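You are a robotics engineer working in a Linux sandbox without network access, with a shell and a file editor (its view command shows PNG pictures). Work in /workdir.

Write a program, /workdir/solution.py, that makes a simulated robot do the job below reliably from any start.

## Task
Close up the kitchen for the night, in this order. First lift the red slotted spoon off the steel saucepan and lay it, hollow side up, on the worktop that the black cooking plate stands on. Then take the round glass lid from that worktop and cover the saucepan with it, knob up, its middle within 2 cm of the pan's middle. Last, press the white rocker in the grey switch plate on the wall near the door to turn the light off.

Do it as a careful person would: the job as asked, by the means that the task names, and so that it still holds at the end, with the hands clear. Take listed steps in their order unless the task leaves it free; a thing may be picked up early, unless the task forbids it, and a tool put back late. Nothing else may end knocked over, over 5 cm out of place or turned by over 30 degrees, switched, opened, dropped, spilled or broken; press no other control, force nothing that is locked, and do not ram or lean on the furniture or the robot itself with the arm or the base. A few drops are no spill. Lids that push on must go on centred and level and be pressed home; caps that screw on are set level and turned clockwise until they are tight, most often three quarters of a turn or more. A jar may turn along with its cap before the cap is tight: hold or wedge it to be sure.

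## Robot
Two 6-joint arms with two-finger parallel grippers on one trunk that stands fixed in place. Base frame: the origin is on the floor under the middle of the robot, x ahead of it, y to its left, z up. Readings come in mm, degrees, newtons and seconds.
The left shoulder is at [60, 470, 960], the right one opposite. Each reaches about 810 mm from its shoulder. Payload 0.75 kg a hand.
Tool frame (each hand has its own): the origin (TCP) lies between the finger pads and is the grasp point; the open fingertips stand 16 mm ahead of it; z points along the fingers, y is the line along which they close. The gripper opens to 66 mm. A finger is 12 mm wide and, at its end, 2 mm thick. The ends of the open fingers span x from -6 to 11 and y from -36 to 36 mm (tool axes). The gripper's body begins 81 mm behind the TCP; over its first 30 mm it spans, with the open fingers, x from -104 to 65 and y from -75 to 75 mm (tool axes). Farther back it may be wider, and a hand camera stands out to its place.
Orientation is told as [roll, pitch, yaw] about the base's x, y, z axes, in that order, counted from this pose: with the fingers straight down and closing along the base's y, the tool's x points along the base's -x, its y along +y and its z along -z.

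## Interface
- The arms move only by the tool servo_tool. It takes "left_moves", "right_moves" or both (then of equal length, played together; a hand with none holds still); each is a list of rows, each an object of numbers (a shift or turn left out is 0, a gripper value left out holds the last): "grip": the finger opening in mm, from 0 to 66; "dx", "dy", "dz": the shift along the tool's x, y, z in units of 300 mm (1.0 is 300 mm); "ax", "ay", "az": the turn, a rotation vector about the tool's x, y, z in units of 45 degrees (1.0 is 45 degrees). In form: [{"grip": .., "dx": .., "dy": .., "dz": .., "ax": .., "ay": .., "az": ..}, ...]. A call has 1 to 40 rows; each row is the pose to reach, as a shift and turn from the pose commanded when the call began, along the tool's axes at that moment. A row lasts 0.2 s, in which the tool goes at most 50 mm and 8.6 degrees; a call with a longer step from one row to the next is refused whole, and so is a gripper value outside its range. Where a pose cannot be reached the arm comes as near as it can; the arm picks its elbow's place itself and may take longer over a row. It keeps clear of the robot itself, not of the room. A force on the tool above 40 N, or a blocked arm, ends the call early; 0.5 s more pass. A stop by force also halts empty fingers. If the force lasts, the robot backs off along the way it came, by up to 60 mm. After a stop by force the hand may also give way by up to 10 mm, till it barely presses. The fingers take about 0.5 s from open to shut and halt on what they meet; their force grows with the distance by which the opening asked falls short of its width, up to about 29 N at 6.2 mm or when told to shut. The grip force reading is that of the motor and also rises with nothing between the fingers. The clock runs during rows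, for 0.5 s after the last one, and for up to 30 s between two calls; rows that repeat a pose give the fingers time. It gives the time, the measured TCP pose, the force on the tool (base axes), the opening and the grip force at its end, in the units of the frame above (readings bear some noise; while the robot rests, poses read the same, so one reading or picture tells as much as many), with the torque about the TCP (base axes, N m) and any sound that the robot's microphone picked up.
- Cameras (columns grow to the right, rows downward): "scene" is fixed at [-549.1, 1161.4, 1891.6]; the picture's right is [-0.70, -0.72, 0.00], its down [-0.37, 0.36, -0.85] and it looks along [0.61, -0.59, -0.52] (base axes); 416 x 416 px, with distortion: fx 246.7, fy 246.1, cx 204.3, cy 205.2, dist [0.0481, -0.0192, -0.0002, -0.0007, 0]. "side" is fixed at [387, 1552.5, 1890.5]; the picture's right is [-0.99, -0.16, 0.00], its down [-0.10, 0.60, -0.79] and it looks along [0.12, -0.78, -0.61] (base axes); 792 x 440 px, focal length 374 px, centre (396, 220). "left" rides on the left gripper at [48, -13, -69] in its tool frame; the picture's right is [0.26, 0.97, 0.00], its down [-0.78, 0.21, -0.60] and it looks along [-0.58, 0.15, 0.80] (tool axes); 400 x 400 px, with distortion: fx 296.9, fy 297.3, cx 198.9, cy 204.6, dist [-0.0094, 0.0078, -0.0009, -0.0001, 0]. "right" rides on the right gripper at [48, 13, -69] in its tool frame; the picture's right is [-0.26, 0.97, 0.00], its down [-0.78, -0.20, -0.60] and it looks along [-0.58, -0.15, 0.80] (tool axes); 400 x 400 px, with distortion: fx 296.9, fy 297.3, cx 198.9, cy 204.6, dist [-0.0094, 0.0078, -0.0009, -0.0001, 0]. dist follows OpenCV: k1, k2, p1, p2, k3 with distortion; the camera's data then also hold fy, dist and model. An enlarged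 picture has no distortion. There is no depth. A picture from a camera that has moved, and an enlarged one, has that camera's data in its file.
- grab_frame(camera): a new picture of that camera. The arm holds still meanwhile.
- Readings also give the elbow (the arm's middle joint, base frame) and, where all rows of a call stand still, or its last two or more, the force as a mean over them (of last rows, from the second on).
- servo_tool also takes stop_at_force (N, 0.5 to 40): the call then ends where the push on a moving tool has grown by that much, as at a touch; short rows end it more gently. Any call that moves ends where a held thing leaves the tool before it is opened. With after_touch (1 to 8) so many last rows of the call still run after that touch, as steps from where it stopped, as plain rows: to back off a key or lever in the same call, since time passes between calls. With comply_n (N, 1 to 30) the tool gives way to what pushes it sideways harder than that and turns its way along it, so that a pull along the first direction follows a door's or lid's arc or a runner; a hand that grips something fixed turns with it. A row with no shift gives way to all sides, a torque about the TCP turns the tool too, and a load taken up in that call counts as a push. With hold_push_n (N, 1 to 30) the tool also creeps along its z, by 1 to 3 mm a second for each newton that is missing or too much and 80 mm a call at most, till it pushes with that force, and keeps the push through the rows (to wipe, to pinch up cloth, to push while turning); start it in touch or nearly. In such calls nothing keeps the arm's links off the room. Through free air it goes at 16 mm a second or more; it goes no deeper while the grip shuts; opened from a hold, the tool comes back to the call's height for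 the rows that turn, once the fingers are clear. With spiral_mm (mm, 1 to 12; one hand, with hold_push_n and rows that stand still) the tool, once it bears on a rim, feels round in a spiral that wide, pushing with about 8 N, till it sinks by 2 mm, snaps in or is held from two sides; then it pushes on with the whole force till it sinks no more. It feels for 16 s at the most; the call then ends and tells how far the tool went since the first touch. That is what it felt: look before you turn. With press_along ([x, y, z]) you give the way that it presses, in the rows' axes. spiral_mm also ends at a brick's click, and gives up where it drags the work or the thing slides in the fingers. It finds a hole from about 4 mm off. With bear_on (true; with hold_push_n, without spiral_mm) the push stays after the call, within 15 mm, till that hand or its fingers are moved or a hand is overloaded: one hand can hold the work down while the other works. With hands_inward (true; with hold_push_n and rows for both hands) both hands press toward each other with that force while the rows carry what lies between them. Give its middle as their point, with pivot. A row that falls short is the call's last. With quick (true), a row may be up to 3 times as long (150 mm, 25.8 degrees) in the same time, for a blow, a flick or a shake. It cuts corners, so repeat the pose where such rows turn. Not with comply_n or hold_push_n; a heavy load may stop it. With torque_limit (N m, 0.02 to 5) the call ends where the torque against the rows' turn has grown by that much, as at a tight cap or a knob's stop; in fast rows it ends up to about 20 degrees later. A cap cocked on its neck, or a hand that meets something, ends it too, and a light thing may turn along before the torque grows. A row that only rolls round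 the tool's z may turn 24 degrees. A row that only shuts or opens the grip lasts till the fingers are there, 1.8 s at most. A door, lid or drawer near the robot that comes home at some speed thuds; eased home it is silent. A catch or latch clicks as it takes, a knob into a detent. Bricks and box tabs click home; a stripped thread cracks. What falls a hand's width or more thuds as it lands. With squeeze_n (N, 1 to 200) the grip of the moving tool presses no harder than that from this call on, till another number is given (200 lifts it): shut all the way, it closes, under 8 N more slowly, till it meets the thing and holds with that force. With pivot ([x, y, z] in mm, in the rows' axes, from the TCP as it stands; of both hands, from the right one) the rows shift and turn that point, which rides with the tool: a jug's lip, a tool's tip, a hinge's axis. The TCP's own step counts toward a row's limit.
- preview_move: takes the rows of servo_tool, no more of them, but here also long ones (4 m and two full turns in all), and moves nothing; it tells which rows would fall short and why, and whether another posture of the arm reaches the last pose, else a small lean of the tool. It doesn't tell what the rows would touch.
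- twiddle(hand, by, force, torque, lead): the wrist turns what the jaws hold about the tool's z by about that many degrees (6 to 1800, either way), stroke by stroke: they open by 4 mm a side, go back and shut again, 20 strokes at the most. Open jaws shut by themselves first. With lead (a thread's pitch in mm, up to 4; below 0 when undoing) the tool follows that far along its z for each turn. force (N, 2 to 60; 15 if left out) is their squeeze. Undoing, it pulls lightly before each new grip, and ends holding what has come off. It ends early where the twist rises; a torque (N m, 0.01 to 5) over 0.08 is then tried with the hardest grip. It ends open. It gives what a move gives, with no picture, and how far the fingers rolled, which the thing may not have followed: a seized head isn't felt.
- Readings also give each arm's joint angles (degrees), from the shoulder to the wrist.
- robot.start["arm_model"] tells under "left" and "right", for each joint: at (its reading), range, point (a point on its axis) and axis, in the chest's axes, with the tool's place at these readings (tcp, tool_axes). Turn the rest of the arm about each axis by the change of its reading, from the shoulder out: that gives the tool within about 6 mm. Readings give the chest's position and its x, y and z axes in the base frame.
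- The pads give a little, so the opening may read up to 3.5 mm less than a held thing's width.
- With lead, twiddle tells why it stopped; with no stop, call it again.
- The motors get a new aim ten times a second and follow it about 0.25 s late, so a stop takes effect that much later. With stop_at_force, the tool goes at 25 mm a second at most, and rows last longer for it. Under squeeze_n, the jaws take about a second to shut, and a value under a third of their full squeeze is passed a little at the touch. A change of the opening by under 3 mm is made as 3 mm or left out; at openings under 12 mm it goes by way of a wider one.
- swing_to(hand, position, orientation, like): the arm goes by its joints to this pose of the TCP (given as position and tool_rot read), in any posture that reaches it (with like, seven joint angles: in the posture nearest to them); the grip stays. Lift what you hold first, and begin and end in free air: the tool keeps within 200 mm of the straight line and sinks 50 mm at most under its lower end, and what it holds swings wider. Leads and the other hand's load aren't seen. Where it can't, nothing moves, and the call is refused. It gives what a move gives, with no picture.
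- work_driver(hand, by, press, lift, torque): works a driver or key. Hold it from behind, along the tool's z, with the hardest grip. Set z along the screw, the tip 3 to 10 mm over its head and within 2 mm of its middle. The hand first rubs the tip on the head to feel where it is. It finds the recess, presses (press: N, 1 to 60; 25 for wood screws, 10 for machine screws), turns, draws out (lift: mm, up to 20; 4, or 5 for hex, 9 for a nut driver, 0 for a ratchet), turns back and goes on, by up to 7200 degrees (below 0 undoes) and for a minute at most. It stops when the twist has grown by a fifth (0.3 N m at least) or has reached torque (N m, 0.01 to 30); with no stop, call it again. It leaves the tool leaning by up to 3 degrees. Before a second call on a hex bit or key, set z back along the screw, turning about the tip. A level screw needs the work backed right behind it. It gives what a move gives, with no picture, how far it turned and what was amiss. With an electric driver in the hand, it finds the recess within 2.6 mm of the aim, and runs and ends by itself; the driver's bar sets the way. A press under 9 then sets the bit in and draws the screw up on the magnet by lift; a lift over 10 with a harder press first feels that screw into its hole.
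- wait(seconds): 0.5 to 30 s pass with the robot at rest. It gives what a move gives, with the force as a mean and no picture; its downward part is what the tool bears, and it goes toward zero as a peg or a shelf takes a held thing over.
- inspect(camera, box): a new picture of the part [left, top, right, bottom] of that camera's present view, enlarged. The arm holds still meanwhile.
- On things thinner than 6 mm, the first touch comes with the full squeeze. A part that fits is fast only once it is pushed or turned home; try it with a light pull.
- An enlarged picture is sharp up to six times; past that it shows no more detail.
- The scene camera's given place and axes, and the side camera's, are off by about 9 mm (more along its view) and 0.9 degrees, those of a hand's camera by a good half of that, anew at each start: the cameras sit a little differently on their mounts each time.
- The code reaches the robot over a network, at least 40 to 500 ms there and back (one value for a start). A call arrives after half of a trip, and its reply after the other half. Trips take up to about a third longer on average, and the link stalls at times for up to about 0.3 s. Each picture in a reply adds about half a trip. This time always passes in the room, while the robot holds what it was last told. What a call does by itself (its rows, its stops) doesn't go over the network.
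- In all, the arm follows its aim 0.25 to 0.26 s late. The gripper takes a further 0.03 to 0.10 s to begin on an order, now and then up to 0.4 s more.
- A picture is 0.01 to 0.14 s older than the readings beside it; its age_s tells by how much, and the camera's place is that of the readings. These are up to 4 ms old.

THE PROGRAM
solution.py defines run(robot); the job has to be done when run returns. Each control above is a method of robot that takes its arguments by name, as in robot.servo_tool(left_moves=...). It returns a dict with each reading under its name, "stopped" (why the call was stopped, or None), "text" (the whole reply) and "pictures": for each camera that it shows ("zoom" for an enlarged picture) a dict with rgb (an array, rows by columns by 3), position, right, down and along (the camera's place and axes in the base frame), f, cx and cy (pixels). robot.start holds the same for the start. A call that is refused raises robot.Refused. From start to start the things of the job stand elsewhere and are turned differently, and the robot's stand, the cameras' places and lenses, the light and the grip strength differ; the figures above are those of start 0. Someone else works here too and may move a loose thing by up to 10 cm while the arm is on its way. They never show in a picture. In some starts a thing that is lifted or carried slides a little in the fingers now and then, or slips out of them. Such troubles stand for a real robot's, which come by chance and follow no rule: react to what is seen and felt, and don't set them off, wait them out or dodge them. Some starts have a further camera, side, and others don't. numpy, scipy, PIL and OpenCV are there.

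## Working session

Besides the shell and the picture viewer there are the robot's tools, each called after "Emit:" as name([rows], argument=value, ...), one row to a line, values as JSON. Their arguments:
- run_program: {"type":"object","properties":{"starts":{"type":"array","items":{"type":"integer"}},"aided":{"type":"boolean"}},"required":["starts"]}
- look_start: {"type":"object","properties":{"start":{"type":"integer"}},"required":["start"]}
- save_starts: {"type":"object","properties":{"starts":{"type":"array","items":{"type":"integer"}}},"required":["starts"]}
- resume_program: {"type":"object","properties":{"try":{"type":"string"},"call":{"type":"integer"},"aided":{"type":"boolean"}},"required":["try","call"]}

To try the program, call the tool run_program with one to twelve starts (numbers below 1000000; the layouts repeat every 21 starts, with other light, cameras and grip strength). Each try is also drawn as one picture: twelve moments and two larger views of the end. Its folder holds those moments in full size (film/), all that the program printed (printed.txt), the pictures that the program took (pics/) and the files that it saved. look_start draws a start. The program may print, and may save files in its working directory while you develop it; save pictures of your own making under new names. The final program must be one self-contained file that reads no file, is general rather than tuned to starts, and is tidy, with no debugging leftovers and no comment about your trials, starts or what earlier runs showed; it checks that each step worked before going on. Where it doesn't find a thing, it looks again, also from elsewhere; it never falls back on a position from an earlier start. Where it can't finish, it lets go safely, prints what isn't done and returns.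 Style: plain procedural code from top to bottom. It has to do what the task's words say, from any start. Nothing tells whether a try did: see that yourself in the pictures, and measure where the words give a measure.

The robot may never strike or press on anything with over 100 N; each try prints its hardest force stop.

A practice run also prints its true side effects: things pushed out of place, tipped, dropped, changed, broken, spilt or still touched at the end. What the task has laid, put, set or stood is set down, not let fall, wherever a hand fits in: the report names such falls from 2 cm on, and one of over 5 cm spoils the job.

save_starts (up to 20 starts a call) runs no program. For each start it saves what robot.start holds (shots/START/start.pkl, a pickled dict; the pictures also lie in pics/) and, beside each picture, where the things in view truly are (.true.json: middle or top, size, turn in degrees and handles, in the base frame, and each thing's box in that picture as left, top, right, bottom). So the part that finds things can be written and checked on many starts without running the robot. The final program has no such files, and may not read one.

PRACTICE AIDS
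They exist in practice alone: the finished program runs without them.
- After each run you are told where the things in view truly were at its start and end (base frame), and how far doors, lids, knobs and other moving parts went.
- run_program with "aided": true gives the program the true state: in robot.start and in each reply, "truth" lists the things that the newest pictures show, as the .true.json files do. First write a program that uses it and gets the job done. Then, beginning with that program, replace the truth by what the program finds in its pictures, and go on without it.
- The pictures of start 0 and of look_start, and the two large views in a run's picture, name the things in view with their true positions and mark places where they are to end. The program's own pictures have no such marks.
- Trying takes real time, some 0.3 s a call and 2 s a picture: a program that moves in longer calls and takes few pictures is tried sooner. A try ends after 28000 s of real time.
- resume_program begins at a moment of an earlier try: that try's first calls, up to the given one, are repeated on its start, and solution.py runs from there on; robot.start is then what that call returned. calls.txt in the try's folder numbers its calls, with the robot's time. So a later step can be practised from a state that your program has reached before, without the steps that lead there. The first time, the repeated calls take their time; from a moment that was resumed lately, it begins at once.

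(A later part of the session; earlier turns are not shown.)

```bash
    view = dict(arm=arm, q=q if abs(q - arm['q']).max() < 3 else arm['q'], width=arm['width'], K=K, size=size, rgb=rgb, grey=np.log(rgb.mean(2) + 25), red=2 * (red - np.median(red)))
""","""    q = nearest(arm, picture['position'] - R @ arm['eye'], R, arm['q'], 3)
    view = dict(arm=arm, q=arm['q'] if q is None else q, width=arm['width'], K=K, size=size, rgb=rgb,
                grey=np.log(rgb.mean(2) + 25), red=2 * (red - np.median(red)), hidden=np.zeros(red.shape, bool))
""").replace("    view['hidden'] = np.zeros(red.shape, bool)\n","")
s=s.replace("        misfit.out=out\n","").replace("    misfit(x, 1e9)\n    return [np.linalg.norm(o) for o in misfit.out[1:]]\n","    misfit(x, 10)\n")
s=s.replace("    arm['mount'] = np.r_[-fit['pose'][0], 0, 0, 0]\n    return fit\n","    arm['mount'] = arm['seat'] = np.r_[-fit['pose'][0], 0, 0, 0]\n")
s=s.replace("np.linalg.norm(side, axis=1)","norm(side)").replace("np.linalg.norm(places - places[j], axis=1)","norm(places - places[j])")
open('/workdir/src/30_see.py','w').write('# ---------------------------------------------------------------- fitting shapes to pictures\n\n'+s.rstrip()+'\n\n\n')
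E
cat > 40_find.py <<'E'
# ---------------------------------------------------------------- finding the things

def plain_view(view, name):
    """The view without the fingers, a held lid's dark and steel parts, or a spoon in the way."""
    view = without_fingers(view)
    arm = view['arm']
    if name != 'spoon':
        view['hidden'] |= cv2.dilate(view['red'], np.ones((5, 5))) > 0.4
    if name == 'pan' and arm['load'] and arm['load'][0] == 'lid':
        camera = within(arm['load'][1], eye_of(arm))
        view['hidden'] |= cover(view, camera, np.r_[ring(12, 18), ring(21, 40), ring(19, 48)], 3)
        view['hidden'] |= (cover(view, camera, np.r_[ring(91, 1), ring(91, -3), ring(81, -9)], 3)
                           & ~(cover(view, camera, ring(76, 2)) & cover(view, camera, ring(76, -9))))
    return view


def trusted(fit, score=0.4, count=30):
    return fit is not None and fit['score'] > score and fit['count'] >= count


def find_anywhere(view, name, heights):
    """Searches a whole picture for a thing at any of these heights."""
    view, camera = plain_view(view, name), camera_of(view)
    turns, about, seeds, spread = [np.eye(3)], np.zeros(3), ~view['hidden'], [30, 30, 20, 5, 5, 0.01]
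    if name == 'lid':
        about, seeds = KNOB, seeds & (view['grey'] < np.median(view['grey']))
    if name == 'spoon':
        about, seeds = BOWL[:32].mean(0), cv2.GaussianBlur(view['red'], (0, 0), 5) > 0.35
        turns, spread = [turn('z', yaw) for yaw in range(0, 360, 4)], [30, 30, 20, 10, 5, 10]
    places = under_pixels(view, camera, seeds, UP, np.array(heights) + about[2])
    fit = best_fit(view, camera, SHAPES[name], places, turns, spread, about)
    return fit if trusted(fit, 0.47, 45) and fit['score'] * fit['count'] > 32 else None


def find_near(view, name, pose, span, spread=(8, 8, 3, 1, 1)):
    """Searches a picture for a thing within `span` of a pose."""
    view, camera = plain_view(view, name), camera_of(view)
    step = max(1.0, span / 12, norm(pose[0] - camera[0]) / 150)
    across = np.arange(-(span // step), span // step + 1) * step
    places = pose[0] + block(across, across, np.array([-0.4, 0, 0.4]) * span)
    turns, spread = [pose[1]], np.r_[spread, 0.01]
    if name == 'spoon':
        turns, spread[3:] = [turn('z', yaw) @ pose[1] for yaw in range(-6, 7, 2)], (8, spread[4] + 1, 5)
    return best_fit(view, camera, SHAPES[name], places, turns, spread)


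def find_held(view, name, held):
    """The pose of a held thing in the tool frame, or None where the picture doesn't tell."""
    across = np.arange(-8, 8.1, 1.0)
    pinch = -held[0] @ held[1]
    turns = [turn('y', swing) @ held[1] for swing in np.arange(-24, 24.1, 1.5)]
    spread = [4, 2, 4, 15, 5, 3] if name == 'spoon' else [4, 2, 4, 5, 5, 0.01]
    fit = best_fit(without_fingers(view), eye_of(view['arm']), SHAPES[name], block(across, [0], across), turns, spread, pinch)
    return fit['pose'] if trusted(fit, 0.3) else None


def with_handle(views, world):
    """The pan's pose, turned so that its x runs along its handle."""
    turns, scores = [turn('z', yaw) for yaw in np.arange(0, 360, 1.5)], 0
    for view in views:
        view, camera = without_fingers(view), camera_of(view)
        for cloud, _, _ in SHAPES['spoon']:
            view['hidden'] |= cover(view, within(world['spoon'], camera), cloud, 4)
        places = world['pan'][0] + block([-1, 1], [-1, 1], [0])
        scores = scores + np.array([max(rate(view, camera, SHAPES['handle'], places, R).max(), 0) for R in turns])
    return world['pan'][0], turns[np.argmax(scores)]


CELL = 4.0
CELLS = block(np.arange(150, 1000, CELL), np.arange(100, 1300, CELL), [WORKTOP]).reshape(213, 300, 3)


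def map_worktop(views, world):
    """Maps, for each cell of the worktop, the distance to the cooking plate and to anything but bare top."""
    votes = np.zeros((4,) + CELLS.shape[:2])
    for view in views:
        view, camera = without_fingers(view), camera_of(view)
        view['hidden'] |= cover(view, within(world['pan'], camera), np.r_[ring(90, 0), ring(86, -89)], 2)
        for name, frame in (('spoon', 'spoon'), ('handle', 'pan')):
            for cloud, _, _ in SHAPES[name]:
                view['hidden'] |= cover(view, within(world[frame], camera), cloud, 4)
        at, seen = pixel(view, project(view, camera, CELLS)[0])
        rgb = cv2.GaussianBlur(view['rgb'], (0, 0), 1.5) + 10
        shade = rgb / np.median(rgb[view['grey'] > np.percentile(view['grey'], 65)], 0)
        dark = shade.mean(2) < 0.42
        tinted = np.ptp(shade, axis=2) > 0.25 * shade.mean(2)
        edged = cv2.dilate(norm(view['grey slope']), np.ones((3, 3))) > 0.62
        votes += np.array([seen, dark[at] & ~tinted[at], (dark | tinted | edged)[at], edged[at]]) * seen
    count = np.maximum(votes[0], 1)
    off_lid = norm(CELLS[..., :2] - world['lid'][0][:2]) > 100
    near_pan = norm(CELLS[..., :2] - world['pan'][0][:2]) < 330
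    plate = ((votes[1] / count > 0.5) | (votes[0] == 0)) & off_lid & near_pan
    plate = cv2.morphologyEx(plate.astype(np.uint8), cv2.MORPH_OPEN, np.ones((5, 5))) > 0
    front = front_edge(votes[3] / count, votes[0] > 0, world)
    bare = (votes[2] / count < 0.5) & (votes[0] > 0) & (front > 0)
    world['plate'], world['bare'] = (CELL * cv2.distanceTransform(mask.astype(np.uint8), cv2.DIST_L2, 5)
                                     for mask in (~plate | (front < 0), bare))


def front_edge(edged, seen, world):
    """How far each cell lies behind the worktop's front edge, the last long line before the lid."""
    x, y = CELLS[..., 0], CELLS[..., 1]
    beside = seen & (abs(y - world['lid'][0][1] + 120) < 260)
    lines = []
    for skew in np.radians(np.arange(-7, 7.1, 0.5)):
        behind = x + skew * (y - world['lid'][0][1])
        row = (behind[beside] // CELL).astype(int)
        share = np.bincount(row, edged[beside]) / (np.bincount(row) + 15)
        lines += [(share[k], (k + 0.5) * CELL, skew) for k in range(min(len(share), int(world['lid'][0][0] - 80) // 4))]
    best = max(lines)[0]
    last = max(at for share, at, _ in lines if share > 0.7 * best)
    _, at, skew = max(each for each in lines if last - 20 < each[1] <= last)
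    return x + skew * (y - world['lid'][0][1]) - at - CELL


def on_map(field, points):
    at = np.clip(np.round((points[..., :2] - CELLS[0, 0, :2]) / CELL).astype(int), 0, np.array(field.shape) - 1)
    return field[at[..., 0], at[..., 1]]


E
cat > 50_plan.py <<'E'
# ---------------------------------------------------------------- planning

# Things as balls (x, y, z, radius) in their own frames; the hand's include a margin.
BODY = [(35, 0, -100, 42), (48, -13, -75, 28), (-78, 0, -100, 40), (-85, 0, -135, 42), (0, 50, -100, 40),
        (0, -50, -100, 40), (0, 0, -150, 50), (0, 0, -200, 55)]
FINGER = [(2, 11, 6), (4, -5, 11), (9, -25, 18), (14, -52, 27)]
BALLS = {'spoon': np.array([(x, 0, -3, 13) for x in range(-150, 70, 30)]
                           + [(x, y, 6, 16) for x, y in ((85, 0), (112, 18), (112, -18), (145, 0))], float),
         'lid': np.c_[ring(82, -1, count=20), np.full(20, 8.0)]}


def posts_of(world, target):
    """What stands about, as upright prisms: the ends of a stroke, a ring radius, half a width, the top."""
    pan, lid, spoon = world['pan'], world['lid'], world['spoon']
    posts = [(pan, 0, 0, 86, 3, 0), (pan, 0, 0, 0, 86, -84), (pan, 95, 245, 0, 14, 8)]
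    if target != 'lid':
        posts += [(lid, 0, 0, 0, 90, 5), (lid, 0, 0, 0, 50, 22), (lid, 0, 0, 0, 20, 49)]
    if target != 'spoon':
        posts += [(spoon, -150, 70, 0, 13, 8), (spoon, 95, 128, 0, 33, 19)]
    return np.array([[*(p + a * R[:, 0])[:2], *((b - a) * R[:2, 0]), around, half, p[2] + max(a * R[2, 0], b * R[2, 0]) + top]
                     for (p, R), a, b, around, half, top in posts])


def clearance(arm, world, posts, path, width, load=None):
    """The least room that the forearm, the hand and its load have on a path."""
    tool = np.array(BODY + [(0, side * (width / 2 + y), z, r) for y, z, r in FINGER for side in (1, -1)], float)
    if load:
        name, (p, R) = load
        tool = np.r_[tool, np.c_[p + BALLS[name][:, :3] @ R.T, BALLS[name][:, 3] + 20]]
    balls = []
    for q in path:
        p, R, elbow, wrist = fk(arm, q)
        balls += [np.c_[p + tool[:, :3] @ R.T, tool[:, 3]], np.c_[np.linspace(elbow, wrist, 5), np.full(5, 45)]]
    balls = np.vstack(balls)
    offset = balls[:, None, :2] - posts[:, :2]
    along = np.clip((offset * posts[:, 2:4]).sum(2) / (norm(posts[:, 2:4]) ** 2 + 1e-9), 0, 1)
    aside = abs(norm(offset - along[..., None] * posts[:, 2:4]) - posts[:, 4]) - posts[:, 5]
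    aside = np.c_[aside, on_map(world['plate'], balls)]
    above = balls[:, 2:3] - np.r_[posts[:, 6], PLATE_TOP + 3]
    room = (np.hypot(np.maximum(aside, 0), np.maximum(above, 0)).min(1) - balls[:, 3])
    return min(room.min(), (balls[:, 2] - balls[:, 3] - WORKTOP)[balls[:, 3] > 20].min())


def inward(arm, p):
    return -unit(heading(p - arm['shoulder']))


def way_out(arm, q, direction, length):
    """Postures that leave straight in a direction, then bend toward the shoulder as far as the reach needs."""
    p = fk(arm, q)[0]
    first = line(arm, q, p + 13 * direction, step=5)
    for pull in (0, 0.4, 0.8, 1.5) if first else ():
        rest = line(arm, first[-1], p + length * direction + pull * (length - 13) * inward(arm, p))
        if rest and strain(rest[-1]) < np.inf:
            return first + rest
    return None


def strain(q):
    """How awkward a posture of the left arm is."""
    if abs(q[0]) > 100 or q[3] < 25 or abs(q[4]) > 115 or q[5] < 14:
        return np.inf
    return 0.02 * abs(q[4]) + 0.2 * max(0, abs(q[6]) - 150) + 0.15 * max(0, 30 - q[5]) + 0.25 * max(0, 40 - q[3])


def choose(arm, world, target, options, width):
    """The cheapest of the options (cost, hand pose) that the open hand can reach, lift from and back out of."""
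    posts, best, least = posts_of(world, target), None, np.inf
    for cost, (p, R) in sorted(options, key=lambda option: option[0]):
        if cost >= least:
            break
        for q in ik(arm, p, R, 5):
            total = cost + strain(q) + 0.1 * max(0, abs(q[6] - arm['q'][6]) - 250)
            if total >= least or clearance(arm, world, posts, [q], width) < 0:
                continue
            up, back = way_out(arm, q, UP, 40), way_out(arm, q, -R[:, 2], 55)
            room = clearance(arm, world, posts, (up + back)[::2], width) if up and back else -1
            total += 0.2 * max(0, 15 - room)
            if room >= 0 and total < least:
                best, least = dict(q=q, pose=(p, R), up=up, back=back), total
    return best


def raised(arm, q, height):
    """A posture with the same tool rotation at least this high, drawn in as far as the reach needs."""
    p, R = fk(arm, q)[:2]
    for pull in range(0, 300, 15):
        above = nearest(arm, np.r_[p[:2], max(p[2], height)] + pull * inward(arm, p), R, q, 75)
        if above is not None and above[3] > 30 and above[5] > 10:
            return above
    return q


def travel(arm, world, goal, close=np.inf):
    """Moves to a posture by the lowest route that is clear. Tells why the arm stopped early, if it did."""
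    start, load = joints(arm), arm['load']
    posts = posts_of(world, load[0] if load else None)
    need = min(25, clearance(arm, world, posts, [start, goal], arm['width'], load) - 2)
    routes = [[]]
    for height in (1060, 1120, 1180, 1240, 1300):
        first, last = raised(arm, start, height), raised(arm, goal, height)
        routes += [[first], [last], [first, last]]
    best, most = None, -np.inf
    for stops in routes:
        path = [q for a, b in zip([start] + stops, stops + [goal]) for q in blend(arm, a, b, 20 if load else 30)]
        room = clearance(arm, world, posts, path, arm['width'], load)
        if room > most:
            best, most = path, room
        if room >= need:
            break
    return go(arm, best, close)


def viewpoint(arm, target, distance, roll, tilts, aside=0):
    """A posture from which the camera has the target above the fingers in its picture, or None."""
    ray = arm['axes'] @ [0, -0.22, 1]
    for tilt in tilts:
        R = tool_frame(heading(target - arm['shoulder']) + aside, tilt, roll)
        p = target - R @ (arm['eye'] + distance * ray)
        for q in ik(arm, p, R, 4):
            if strain(q) < np.inf and q[3] > 35 and p[2] > REST['pan'] + 110:
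                return q
    return None


def grasps(arm, world, name):
    """Options (cost, hand pose) for taking a thing: the spoon by its shaft, the lid by its knob."""
    p, R = world[name]
    options = []
    if name == 'spoon':
        level = turn('z', heading(R[:, 0])) @ turn('y', -math.degrees(math.asin(R[2, 0])))
        for along, tilt, side in block([-24, 0, 25], range(-50, 51, 10), range(-36, 37, 6)):
            for flip in (0, 180):
                T = level @ turn('z', flip) @ turn('x', side) @ turn('y', -tilt) @ DOWN
                cost = 0.08 * (along + 24) + 0.05 * abs(tilt) + 0.25 * abs(side) + flip / 45
                options.append((cost, (p + (along + abs(tilt) / 4) * R[:, 0] - 7 * T[:, 2], T)))
        return options
    for tilt in range(20, 66, 5):
        seated = world['pan'][0] + LID_SEAT * UP + KNOB
        if choose(arm, world, name, knob_grasps(arm, seated, tilt - 4), 66):
            options += [(cost + 0.15 * tilt, hand) for cost, hand in knob_grasps(arm, p + R @ KNOB, tilt)]
    return options


def knob_grasps(arm, knob, tilt):
    frames = {aside: tool_frame(heading(knob - arm['shoulder']) + aside, tilt) for aside in range(-45, 46, 15)}
    return [(0.05 * abs(aside), (knob - 2 * T[:, 2], T)) for aside, T in frames.items()]


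def spoon_places(arm, world):
    """Options (cost, hand pose) for laying the held spoon, hollow side up, on bare worktop."""
    held = arm['load'][1]
    tips = np.r_[finger(26, 1, -20), finger(26, -1, -20)]
    spots = CELLS[::3, ::3][world['bare'][::3, ::3] > 20]
    options = []
    for yaw in range(0, 360, 8):
        R = turn('z', yaw)
        balls = spots[:, None] + BALLS['spoon'][:, :3] @ R.T
        room = np.minimum(on_map(world['bare'], balls), norm(balls[..., :2] - world['lid'][0][:2]) - 90)
        room = (room - BALLS['spoon'][:, 3]).min(1)
        swing = abs(wrap(yaw - heading((pose_of(arm)[1] @ held[1])[:, 0])))
        costs = 0.25 * np.maximum(55 - room, 0) + 0.01 * norm(spots - world['pan'][0]) + 0.02 * swing
        for dip in (0, 12, -12, 25, -25):
            p, T = hand_for((np.zeros(3), R @ turn('y', dip)), held)
            p[2] = max(2 - (tips @ T.T)[:, 2].min(), 10 - 7 * T[2, 2])
            reach = norm(spots + p - arm['hand'] * T[:, 2] - arm['shoulder']) < arm['upper'] + arm['fore'] - 5
            options += [(costs[k] + 0.7 * abs(dip), (spots[k] + p, T)) for k in np.flatnonzero(reach & (room > 8))]
    return options


def lid_places(arm, world, above):
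    """Options (cost, hand pose) for holding the lid level this far above its seat on the pan."""
    held, seat = arm['load'][1], world['pan'][0] + (LID_SEAT + above) * UP
    radial = heading(seat - arm['shoulder'])
    facing = heading(held[1][2])
    options = []
    for aside in range(-45, 46, 5):
        for dip in (0, -3, -6, -10):
            R = turn('z', radial + aside) @ turn('y', dip) @ turn('z', -facing)
            options.append((0.05 * abs(aside) + 2 * abs(dip), hand_for((seat, R), held)))
    return options


E
cat > 60_task.py <<'E'
# ---------------------------------------------------------------- the job

# Hand poses from which the worktop is scanned: azimuth and distance from the shoulder, height, tilt.
SCAN = [(-5, 410, 1300, 55), (15, 420, 1290, 45), (35, 460, 1280, 42), (52, 500, 1260, 46)]
WIDER_SCAN = [(65, 520, 1260, 55), (40, 540, 1300, 65), (20, 500, 1330, 68), (-5, 480, 1330, 68), (-25, 430, 1300, 55)]
OPENING = {'spoon': 46, 'lid': 66}
HELD_WIDTH = {'spoon': (3, 13), 'lid': (33, 44)}


def scan_posture(arm, azimuth, out, height, tilt):
    p = arm['shoulder'] * [1, 1, 0] + out * unit(azimuth) + height * UP
    return min(ik(arm, p, tool_frame(azimuth, tilt, 165)), key=strain)


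def look_from(arm, q):
    if follow(arm, blend(arm, joints(arm), q, 35)):
        raise RuntimeError('the arm was stopped on its way to a look')
    return look(arm)


def survey(arm):
    """Finds the pan, the spoon, the lid and the bare worktop, and calibrates the arm on them."""
    follow(arm, blend(arm, joints(arm), raised(arm, joints(arm), 1260)))
    views, finds = [], {name: [] for name in REST}
    for poses in (SCAN, WIDER_SCAN):
        fresh = [look_from(arm, scan_posture(arm, *each)) for each in poses]
        views += fresh
        fit_mount(arm, views)
        for name in REST:
            fits = [find_anywhere(view, name, REST[name] + np.arange(-30, 31, 15)) for view in fresh]
            finds[name] += [fit for fit in fits if fit]
        if all(finds.values()):
            break
    else:
        raise RuntimeError('not found: ' + ', '.join(name for name in REST if not finds[name]))
    world = {name: max(fits, key=lambda fit: fit['score'] * fit['count'])['pose'] for name, fits in finds.items()}
    from_above = list(views)
    for name, distance, roll, tilts, aside in (('lid', 380, 90, range(15, 70, 5), 25), ('lid', 400, 0, range(10, 60, 5), -10),
                                               ('pan', 310, 0, range(15, 60, 5), 15), ('pan', 300, 90, range(35, 80, 5), -25),
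                                               ('pan', 350, 165, range(35, 90, 5), 0)):
        q = viewpoint(arm, world[name][0], distance, roll, tilts, aside)
        if q is not None:
            views.append(look_from(arm, q))
    for span, spread in ((45, (30, 30, 20, 5, 5)), (6, (4, 4, 4, 1, 1))):
        things = []
        for name in REST:
            p, R = world[name]
            fits = [(view, find_near(view, name, world[name], span, spread)) for view in views]
            things.append(dict(prior=(np.r_[p[:2], REST[name]], turn('z', heading(R[:, 0]))),
                               spread=[50, 50, 3, 8, 2, 10] if name == 'spoon' else [50, 50, 0.7, 0.3, 0.3, 0.01],
                               sightings=[sighting(view, fit) for view, fit in fits if trusted(fit, 0.45, 45)]))
        calibrate(arm, things)
        world = {name: thing['pose'] for name, thing in zip(REST, things)}
    world['pan'] = with_handle(views, world)
    map_worktop(from_above + views[-1:], world)
    return world


def seek(arm, world, name):
    """Looks for a thing from above, first where it last was, then over the whole worktop."""
    first = [viewpoint(arm, world[name][0], distance, 165, range(30, 90, 5)) for distance in (300, 360, 420, 480)]
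    postures = [q for q in first if q is not None][:1] + [scan_posture(arm, *each) for each in SCAN + WIDER_SCAN]
    heights = [REST[name]] if name == 'pan' else np.r_[world[name][0][2], np.arange(WORKTOP + 8, REST['pan'] + 20, 22)]
    for q in postures:
        travel(arm, world, q)
        view = look(arm)
        fit = find_anywhere(view, name, heights)
        if fit:
            world[name] = fit['pose']
            if name == 'pan':
                world[name] = with_handle([view], world)
            return
    raise RuntimeError('the %s is nowhere to be seen' % name)


def holds(arm):
    low, high = HELD_WIDTH[arm['load'][0]]
    return low < arm['width'] < high


def let_go(arm, world, width):
    """Opens the fingers and backs the hand out along them."""
    if arm['load']:
        name, held = arm['load']
        p, R = pose_of(arm)
        world[name], arm['load'] = (p + R @ held[0], R @ held[1]), None
    grip(arm, width)
    p, R = pose_of(arm)
    way = way_out(arm, joints(arm), -R[:, 2], 55) or line(arm, joints(arm), p + 30 * UP + 50 * inward(arm, p))
    follow(arm, way or blend(arm, joints(arm), raised(arm, joints(arm), p[2] + 60)))
    grip(arm, 66)


def check_load(arm):
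    """Tells whether the load is still held, and notes how it now sits in the fingers."""
    if not holds(arm):
        return False
    name, held = arm['load']
    arm['load'] = name, find_held(look(arm), name, held) or held
    return True


def pick_up(arm, world, name):
    """Takes a thing and lifts it clear, with a last look from just before it."""
    for _ in range(8):
        plan = choose(arm, world, name, grasps(arm, world, name), OPENING[name])
        if not plan:
            raise RuntimeError('the %s lies where the hand cannot take it' % name)
        travel(arm, world, plan['back'][-1], 3)
        fit = find_near(look(arm), name, world[name], 12)
        if not trusted(fit):
            seek(arm, world, name)
            continue
        hand = within(world[name], plan['pose'])
        p = fit['pose'][0] + fit['pose'][1] @ hand[0]
        world[name] = fit['pose']
        plan = choose(arm, world, name, [(0, (p, plan['pose'][1]))], OPENING[name])
        if not plan or abs(plan['back'][-1] - joints(arm)).max() > 30:
            continue
        grip(arm, OPENING[name])
        if not go(arm, plan['back'][::-1] + [plan['q']]):
            arm['load'] = name, within(pose_of(arm), world[name])
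            grip(arm, 0)
            if holds(arm) and not follow(arm, plan['up']) and check_load(arm):
                return
        give_up_load(arm, world, plan)
        seek(arm, world, name)
    raise RuntimeError('the %s could not be picked up' % name)


def give_up_load(arm, world, plan):
    """Frees the hand after a failure; what it still holds goes back to where it was taken from."""
    if arm['load'] and holds(arm):
        if norm(pose_of(arm)[0] - plan['pose'][0]) > 70:
            travel(arm, world, plan['up'][-1])
        follow(arm, blend(arm, joints(arm), plan['q'], 6), learn=False)
    let_go(arm, world, max(46, arm['width'] + 15) if arm['width'] < 50 else 66)


def spoon_lies_well(world):
    p, R = world['spoon']
    balls = p + BALLS['spoon'][:, :3] @ R.T
    return p[2] < WORKTOP + 20 and abs(R[2, 0]) < 0.08 and slant(R) < 35 and on_map(world['bare'], balls).min() > 4


def lay_spoon(arm, world):
    for _ in range(5):
        pick_up(arm, world, 'spoon')
        plan = None
        for _ in range(3):
            last, plan = plan, choose(arm, world, 'spoon', spoon_places(arm, world), 26)
            if not plan:
                raise RuntimeError('there is no room for the spoon on the worktop')
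            if last and norm(plan['pose'][0] - last['pose'][0]) < 40 and abs(plan['q'] - last['q']).max() < 15:
                break
            travel(arm, world, plan['up'][-1], 4)
            if not check_load(arm):
                break
        laid = holds(arm)
        if laid:
            go(arm, blend(arm, joints(arm), plan['up'][2], 10))
            follow(arm, plan['up'][1::-1] + [plan['q']], learn=False)
            laid = holds(arm)
        let_go(arm, world, 26)
        seek(arm, world, 'spoon')
        if laid and spoon_lies_well(world):
            return
    raise RuntimeError('the spoon does not lie well on the worktop')


def sight_pan(arm, world):
    """Carries the lid to just before the pan and finds the pan through the glass."""
    plan = choose(arm, world, 'lid', lid_places(arm, world, 1.5), 66)
    if not plan:
        raise RuntimeError('the lid cannot be brought over the pan')
    p, R = plan['pose']
    for back, above in ((115, 70), (190, 120), (260, 160)):
        q = raised(arm, nearest(arm, p + back * inward(arm, p), R, plan['q']), p[2] + above)
        travel(arm, world, q)
        if not check_load(arm):
            return False
        view = look(arm)
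        for span in (12, 110):
            fit = find_near(view, 'pan', world['pan'], span)
            if trusted(fit):
                moved = norm(fit['pose'][0] - world['pan'][0])
                world['pan'] = fit['pose']
                return moved < 20 and back == 115
    return False


def lid_sits_well(world):
    p, R = world['lid']
    return slant(R) < 2.5 and abs(p[2] - world['pan'][0][2] - LID_SEAT) < 5 and norm((p - world['pan'][0])[:2]) < 15


def cover_pan(arm, world):
    for _ in range(5):
        pick_up(arm, world, 'lid')
        for _ in range(4):
            if sight_pan(arm, world) or not holds(arm):
                break
        for _ in range(2):
            plan = holds(arm) and choose(arm, world, 'lid', lid_places(arm, world, 1.5), 66)
            if plan:
                go(arm, blend(arm, joints(arm), plan['up'][-1], 15))
                check_load(arm)
        plan = holds(arm) and choose(arm, world, 'lid', lid_places(arm, world, 1.5), 66)
        if plan:
            go(arm, plan['up'][:1:-1], 1.5)
            follow(arm, plan['up'][1::-1] + [plan['q']], learn=False)
        let_go(arm, world, 66)
        seek(arm, world, 'lid')
        if lid_sits_well(world):
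            return
    raise RuntimeError('the lid does not sit on the pan')


E
cat > 70_switch.py <<'E'
# The right arm's way to a posture that faces the wall, leaning back before it turns.
TO_WALL = np.array([[0, -45, 0, 100, 0, 70, 0], [0, -71, 0, 97, 0, 99, 0], [-90, -71, 0, 97, 0, 99, 0]], float)
ON_WALL = turn('z', 180) @ turn('x', 90)


def find_rocker(view, walls):
    view, camera = without_fingers(view), camera_of(view)
    seeds = ~view['hidden'] & (view['grey'] > np.median(view['grey']) - 0.4)
    places = under_pixels(view, camera, seeds, ON_WALL[:, 2], walls)
    fit = best_fit(view, camera, SHAPES['rocker'], places, [ON_WALL], [20, 20, 20, 8, 5, 5])
    return fit['pose'] if trusted(fit, 0.45, 22) and fit['shares'][0] > 0.65 else None


def switch_way(arm, spot):
    """Postures with the fingertips on a spot of the wall, and 35 and 80 mm before it."""
    best, most = None, 0
    body = np.array(BODY)
    for azimuth, tilt, _ in block(range(-130, -49, 5), range(50, 91, 5), [0]):
        R = tool_frame(azimuth, tilt)
        out = (ON_WALL[:, 2] - R[:, 2]) / 2
        for q in ik(arm, spot - 16 * R[:, 2], R, 5):
            way = [q] + [nearest(arm, spot - 16 * R[:, 2] + back * out, R, q, 60) for back in (35, 80)]
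            if any(each is None or abs(each[0] + 90) > 100 or each[5] < 20 or abs(each[4]) > 130 for each in way):
                continue
            p, _, elbow, wrist = fk(arm, q)
            off_axis = [(fk(arm, each)[3] - arm['shoulder']) @ unit(each[0]) for each in way]
            room = min(4 * (((p + body[:, :3] @ R.T)[:, 1] - body[:, 3]).min() - spot[1] + 20), elbow[1] - spot[1] - 45,
                       min(np.sign(off_axis[0]) * np.array(off_axis)), 6 * (126 - max(each[5] for each in way)), 70)
            worth = room + 20 - 0.3 * abs(azimuth + 90) - 0.1 * abs(tilt - 65)
            if room > 10 and worth > most:
                best, most = way, worth
    if best is None:
        raise RuntimeError('the switch is out of reach')
    return best


def switch_off(arm):
    for q in TO_WALL:
        follow(arm, blend(arm, joints(arm), q, 35))
    rocker = None
    for turned, nod in ((0, 0), (-22, 0), (22, 0), (0, -18), (0, 15), (-45, 0), (45, 0)):
        view = look_from(arm, TO_WALL[-1] + [turned, 0, 0, 0, 0, nod, 0])
        if not turned and not nod:
            fit_mount(arm, [view])
        rocker = find_rocker(view, arm['shoulder'][1] - np.arange(80, 400, 14))
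        if rocker:
            break
    else:
        raise RuntimeError('the light switch was not found')
    for half in (15, -15):
        way = switch_way(arm, rocker[0] + half * UP)
        R = fk(arm, way[0])[1]
        go(arm, blend(arm, joints(arm), way[2], 25))
        for stand in (80, 35):
            spot = rocker[0] + half * UP
            go(arm, line(arm, joints(arm), spot - 16 * R[:, 2] + stand * (ON_WALL[:, 2] - R[:, 2]) / 2, R))
            before = look(arm)
            rocker = find_rocker(before, rocker[0][1] + np.arange(-18, 19, 4)) or rocker
        there = joints(arm)
        spot = rocker[0] + half * UP - 16 * R[:, 2]
        grip(arm, 0)
        go(arm, line(arm, joints(arm), spot + 14 * ON_WALL[:, 2], R))
        follow(arm, line(arm, joints(arm), spot - 9 * ON_WALL[:, 2], R, 3), learn=False, stop_at_force=12)
        go(arm, blend(arm, joints(arm), there, 10))
        grip(arm, 66)
        after = look(arm)
        print('light', before['rgb'].mean(), after['rgb'].mean(), turn_between(ON_WALL, rocker[1]), turn_between(ON_WALL, (find_rocker(after, rocker[0][1] + np.arange(-18, 19, 4)) or (0, ON_WALL))[1]))
        break
    go(arm, blend(arm, joints(arm), way[2], 25))


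def run(robot):
    left, right = make_arm(robot, 'left'), make_arm(robot, 'right')
    try:
        world = survey(left)
        lay_spoon(left, world)
        cover_pan(left, world)
    except RuntimeError as trouble:
        print('Not done:', trouble)
    switch_off(right)
E
cat > /workdir/dev/tail.py <<'E'


# ======== development harness
import pickle, time, traceback
np.set_printoptions(precision=1, suppress=True, linewidth=200)
LOG = []; TRUE = {}
def _truth(r):
    for t in r.get('truth') or []: TRUE[t['name']] = t
def _true(name):
    k = {'pan': 'saucepan', 'lid': 'saucepan lid', 'spoon': 'slotted spoon', 'rocker': 'light switch rocker'}[name]
    if k not in TRUE: return None
    t = TRUE[k]; c = np.array(t['centre'], float)
    return c + {'pan': -83 * unit(t.get('yaw', 0)) + [0, 0, 40], 'lid': [0, 0, -20], 'spoon': [0, 0, -5], 'rocker': 0}[name]
def _say(*a): LOG.append(dict(tag='say', text=' '.join(map(str, a))))
class Spy:
    def __init__(s, robot): s.r = robot; s.start = robot.start; s.Refused = robot.Refused; _truth(s.start); LOG.append(dict(s.start, tag='start')); s.n = 0
    def __getattr__(s, name):
        def call(**kw):
            r = getattr(s.r, name)(**kw); _truth(r); s.n += 1; d = dict(r, tag=name, kw=kw, n=s.n)
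            if name == 'servo_tool': d.pop('pictures', None)
            LOG.append(d)
            extra = [l for l in r['text'].split('\n') if 'sound' in l.lower() or 'heard' in l.lower()]
            if r.get('stopped') or extra: _say('  !! call', s.n, r.get('stopped'), extra)
            return r
        return call
def _wrap(name, after):
    f = globals()[name]
    def g(*a, **k):
        t = time.process_time(); r = f(*a, **k); after(r, time.process_time() - t, *a, **k); return r
    globals()[name] = g
def _fit(r): return 'none' if r is None else 'sc%.2f n%d %s p%s sl%.1f' % (r['score'], r['count'], (r['shares'] * 10).astype(int), r['pose'][0], slant(r['pose'][1]))
def _state(arm): return {k: v for k, v in arm.items() if k != 'robot'}
_last = {}
def _look(r, t, arm): LOG[-1]['arm'] = pickle.loads(pickle.dumps(_state(arm))); r['n'] = LOG[-1]['n']
_wrap('look', _look)
_wrap('best_fit', lambda r, t, *a, **k: _last.update(fit=r))
_wrap('find_anywhere', lambda r, t, v, name, h: _say('any', v['n'], name, _fit(_last['fit']), 'OK' if r else '-', 'true', _true(name), '%.1fs' % t))
_wrap('find_near', lambda r, t, v, name, pose, span, *a: (a and not trusted(r)) or _say('near' if not a else 'cal', v['n'], name, span, _fit(r), 'd', r['pose'][0] - pose[0], 'true', _true(name)))
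_wrap('find_held', lambda r, t, v, name, held: _say('held', v['n'], name, _fit(_last['fit']), 'w', v['width'], 'change', _last['fit']['pose'][0] - held[0], turn_between(held[1], _last['fit']['pose'][1]), 'slant now %.1f' % slant(pose_of(v['arm'])[1] @ _last['fit']['pose'][1]), 'true tilt', TRUE.get({'lid': 'saucepan lid', 'spoon': 'slotted spoon'}[name], {}).get('tilt')))
_wrap('find_rocker', lambda r, t, v, *a: _say('rocker', v['n'], _fit(_last['fit']), bool(r), 'true', _true('rocker')))
_wrap('calibrate', lambda r, t, arm, things: _say('calibrated', arm['off'], arm['mount'], 'seat', arm['seat'][:3], [len(x['sightings']) for x in things], '%.1fs' % t))
_wrap('choose', lambda r, t, arm, w, name, o, width: (len(o) > 7 or len(o) == 1) and _say('choose', name, len(o), r and r['q'].round(), r and r['pose'][0], '%.1fs' % t))
def _world(r, t, arm):
    LOG.append(dict(tag='world', world=pickle.loads(pickle.dumps(r)), arm=pickle.loads(pickle.dumps(_state(arm)))))
    _say('world', {k: (r[k][0], round(heading(r[k][1][:, 0]))) for k in REST}, 'true', [_true(k) for k in REST], TRUE.get('saucepan', {}).get('yaw'))
_wrap('survey', _world)
_wrap('grip', lambda r, t, arm, w: _say('grip', w, '->', arm['width'], 'tcp', pose_of(arm)[0]))
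_wrap('spoon_lies_well', lambda r, t, w: _say('SPOON OK' if r else 'SPOON BAD', w['spoon'][0], TRUE.get('slotted spoon')))
_wrap('lid_sits_well', lambda r, t, w: _say('LID OK' if r else 'LID BAD', w['lid'][0] - w['pan'][0], 'slant %.1f' % slant(w['lid'][1]), 'true', None if _true('lid') is None else _true('lid') - _true('pan'), TRUE.get('saucepan lid', {}).get('tilt')))
_run = run
def run(robot):
    try: _run(Spy(robot))
    except Exception: _say(traceback.format_exc()); print(traceback.format_exc()[-400:])
    pickle.dump(LOG, open('log.pkl', 'wb'))
    open('trace.txt', 'w').write('\n'.join(l['text'] for l in LOG if l['tag'] == 'say') + '\n')
E
cat > /workdir/build.sh <<'E'
#!/bin/bash
cd /workdir; cat src/*.py > /tmp/sol.py
if [ "$1" = final ]; then cp /tmp/sol.py solution.py; else cat /tmp/sol.py dev/tail.py $1 > solution.py; fi
python3 -c "import ast;ast.parse(open('/workdir/solution.py').read())" && wc -l /tmp/sol.py
E
chmod +x /workdir/build.sh; /workdir/build.sh; cd /workdir; python3 - <<'E'
import pickle,types
exec(open('/tmp/sol.py').read())
np.set_printoptions(precision=0,suppress=True,linewidth=200)
r=types.SimpleNamespace(start=pickle.load(open('shots/0/start.pkl','rb'))); L=make_arm(r,'left'); R=make_arm(r,'right')
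print(CELLS.shape, L['eye'])
for e in SCAN+WIDER_SCAN: print(e,scan_posture(L,*e))
for pan,lid in (([660,456,1064],[544,987,919]),([706,374,1064],[392,730,919]),([512,465,1064],[565,934,919])):
  world=dict(pan=np.array(pan,float),lid=np.array(lid,float))
  for name, distance, roll, tilts, aside in (('lid', 380, 90, range(15, 70, 5), 25), ('lid', 400, 0, range(10, 60, 5), -10),('pan', 310, 0, range(15, 60, 5), 15), ('pan', 300, 90, range(35, 80, 5), -25),('pan', 350, 165, range(35, 90, 5), 0)):
    q=viewpoint(L,world[name],distance,roll,tilts,aside); print(name,q,None if q is None else fk(L,q)[0])
for x in (0,50,100):
  for y in (-635,-685,-735): print(x,y,switch_way(R,np.array([x,y,1258.]))[::2])
E
```

```text
1126 /tmp/sol.py
(213, 300, 3) [ 49. -13. -69.]
(-5, 410, 1300, 55) [   5.  -14.    0.   74.   -0.   65. -165.]
(15, 420, 1290, 45) [ -15.   -6.    0.   62.    0.   79. -165.]
(35, 460, 1280, 42) [ -35.    4.    0.   50.    0.   83. -165.]
(52, 500, 1260, 46) [ -52.    7.    0.   53.    0.   74. -165.]
(65, 520, 1260, 55) [ -65.    4.    0.   62.   -0.   59. -165.]
(40, 540, 1300, 65) [ -40.    6.    0.   58.    0.   51. -165.]
(20, 500, 1330, 68) [ -20.   -2.    0.   63.    0.   51. -165.]
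(-5, 480, 1330, 68) [   5.   -6.    0.   68.    0.   50. -165.]
(-25, 430, 1300, 55) [  25.  -10.    0.   70.   -0.   65. -165.]
lid None None
lid None None
pan [ 14.  15.   0.  39. -12. 104.  23.] [ 506.  398. 1232.]
pan [ -25.   20.    0.   41.   30.   91. -133.] [ 557.  588. 1214.]
pan [-12. -29.   0. 110.  25.  32. 169.] [ 447.  509. 1231.]
lid [-45. -18.   0.  85.  -5.  99. -74.] [ 253.  688. 1189.]
lid [-39. -20.   0.  84.   2. 107. -11.] [ 261.  626. 1200.]
pan [ 22.  18.   0.  39. -14.  96.  23.] [ 532.  334. 1217.]
pan [ -17.   26.    0.   36.   33.   86. -133.] [ 610.  525. 1200.]
pan [ -3. -23.   0. 112.  36.  19. 158.] [ 487.  455. 1211.]
lid None None
lid None None
pan [ 14.  -1.   0.  51.  -8. 116.  24.] [ 390.  413. 1258.]
pan [ -33.   -5.    0.   70.   30.   94. -141.] [ 420.  590. 1226.]
pan [-26. -42.   0. 104.  25.  63. 169.] [ 330.  515. 1265.]
0 -635 [array([-32., -73.,   0., 114., -53.,  86.,  34.]), array([-62., -77.,   0., 107., -26.,  83.,  13.])]
0 -685 [array([ 10., -74.,   0., 114., -80., 108.,  42.]), array([-38., -74.,   0., 109., -43.,  85.,  24.])]
0 -735 [array([-130.,  -39.,    0.,   99.,   36.,   78.,  -39.]), array([-168.,  -42.,    0.,   95.,   58.,  106.,  -55.])]
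50 -635 [array([-26., -73.,   0., 114., -46.,  81.,  30.]), array([-56., -77.,   0., 107., -18.,  81.,   9.])]
50 -685 [array([  9., -83.,   0., 126., -79.,  86.,  42.]), array([-33., -86.,   0., 123., -41.,  66.,  23.])]
50 -735 [array([-55., -45.,   0., 108., -51.,  74.,  50.]), array([ -6., -48.,   0., 106., -75., 114.,  64.])]
100 -635 [array([-144.,  -75.,    0.,  118.,   49.,   76.,  -32.]), array([-117.,  -81.,    0.,  111.,   22.,   77.,  -11.])]Traceback (most recent call last):
  File "<stdin>", line 12, in <module>
  File "<string>", line 1079, in switch_way
RuntimeError: the switch is out of reach
```

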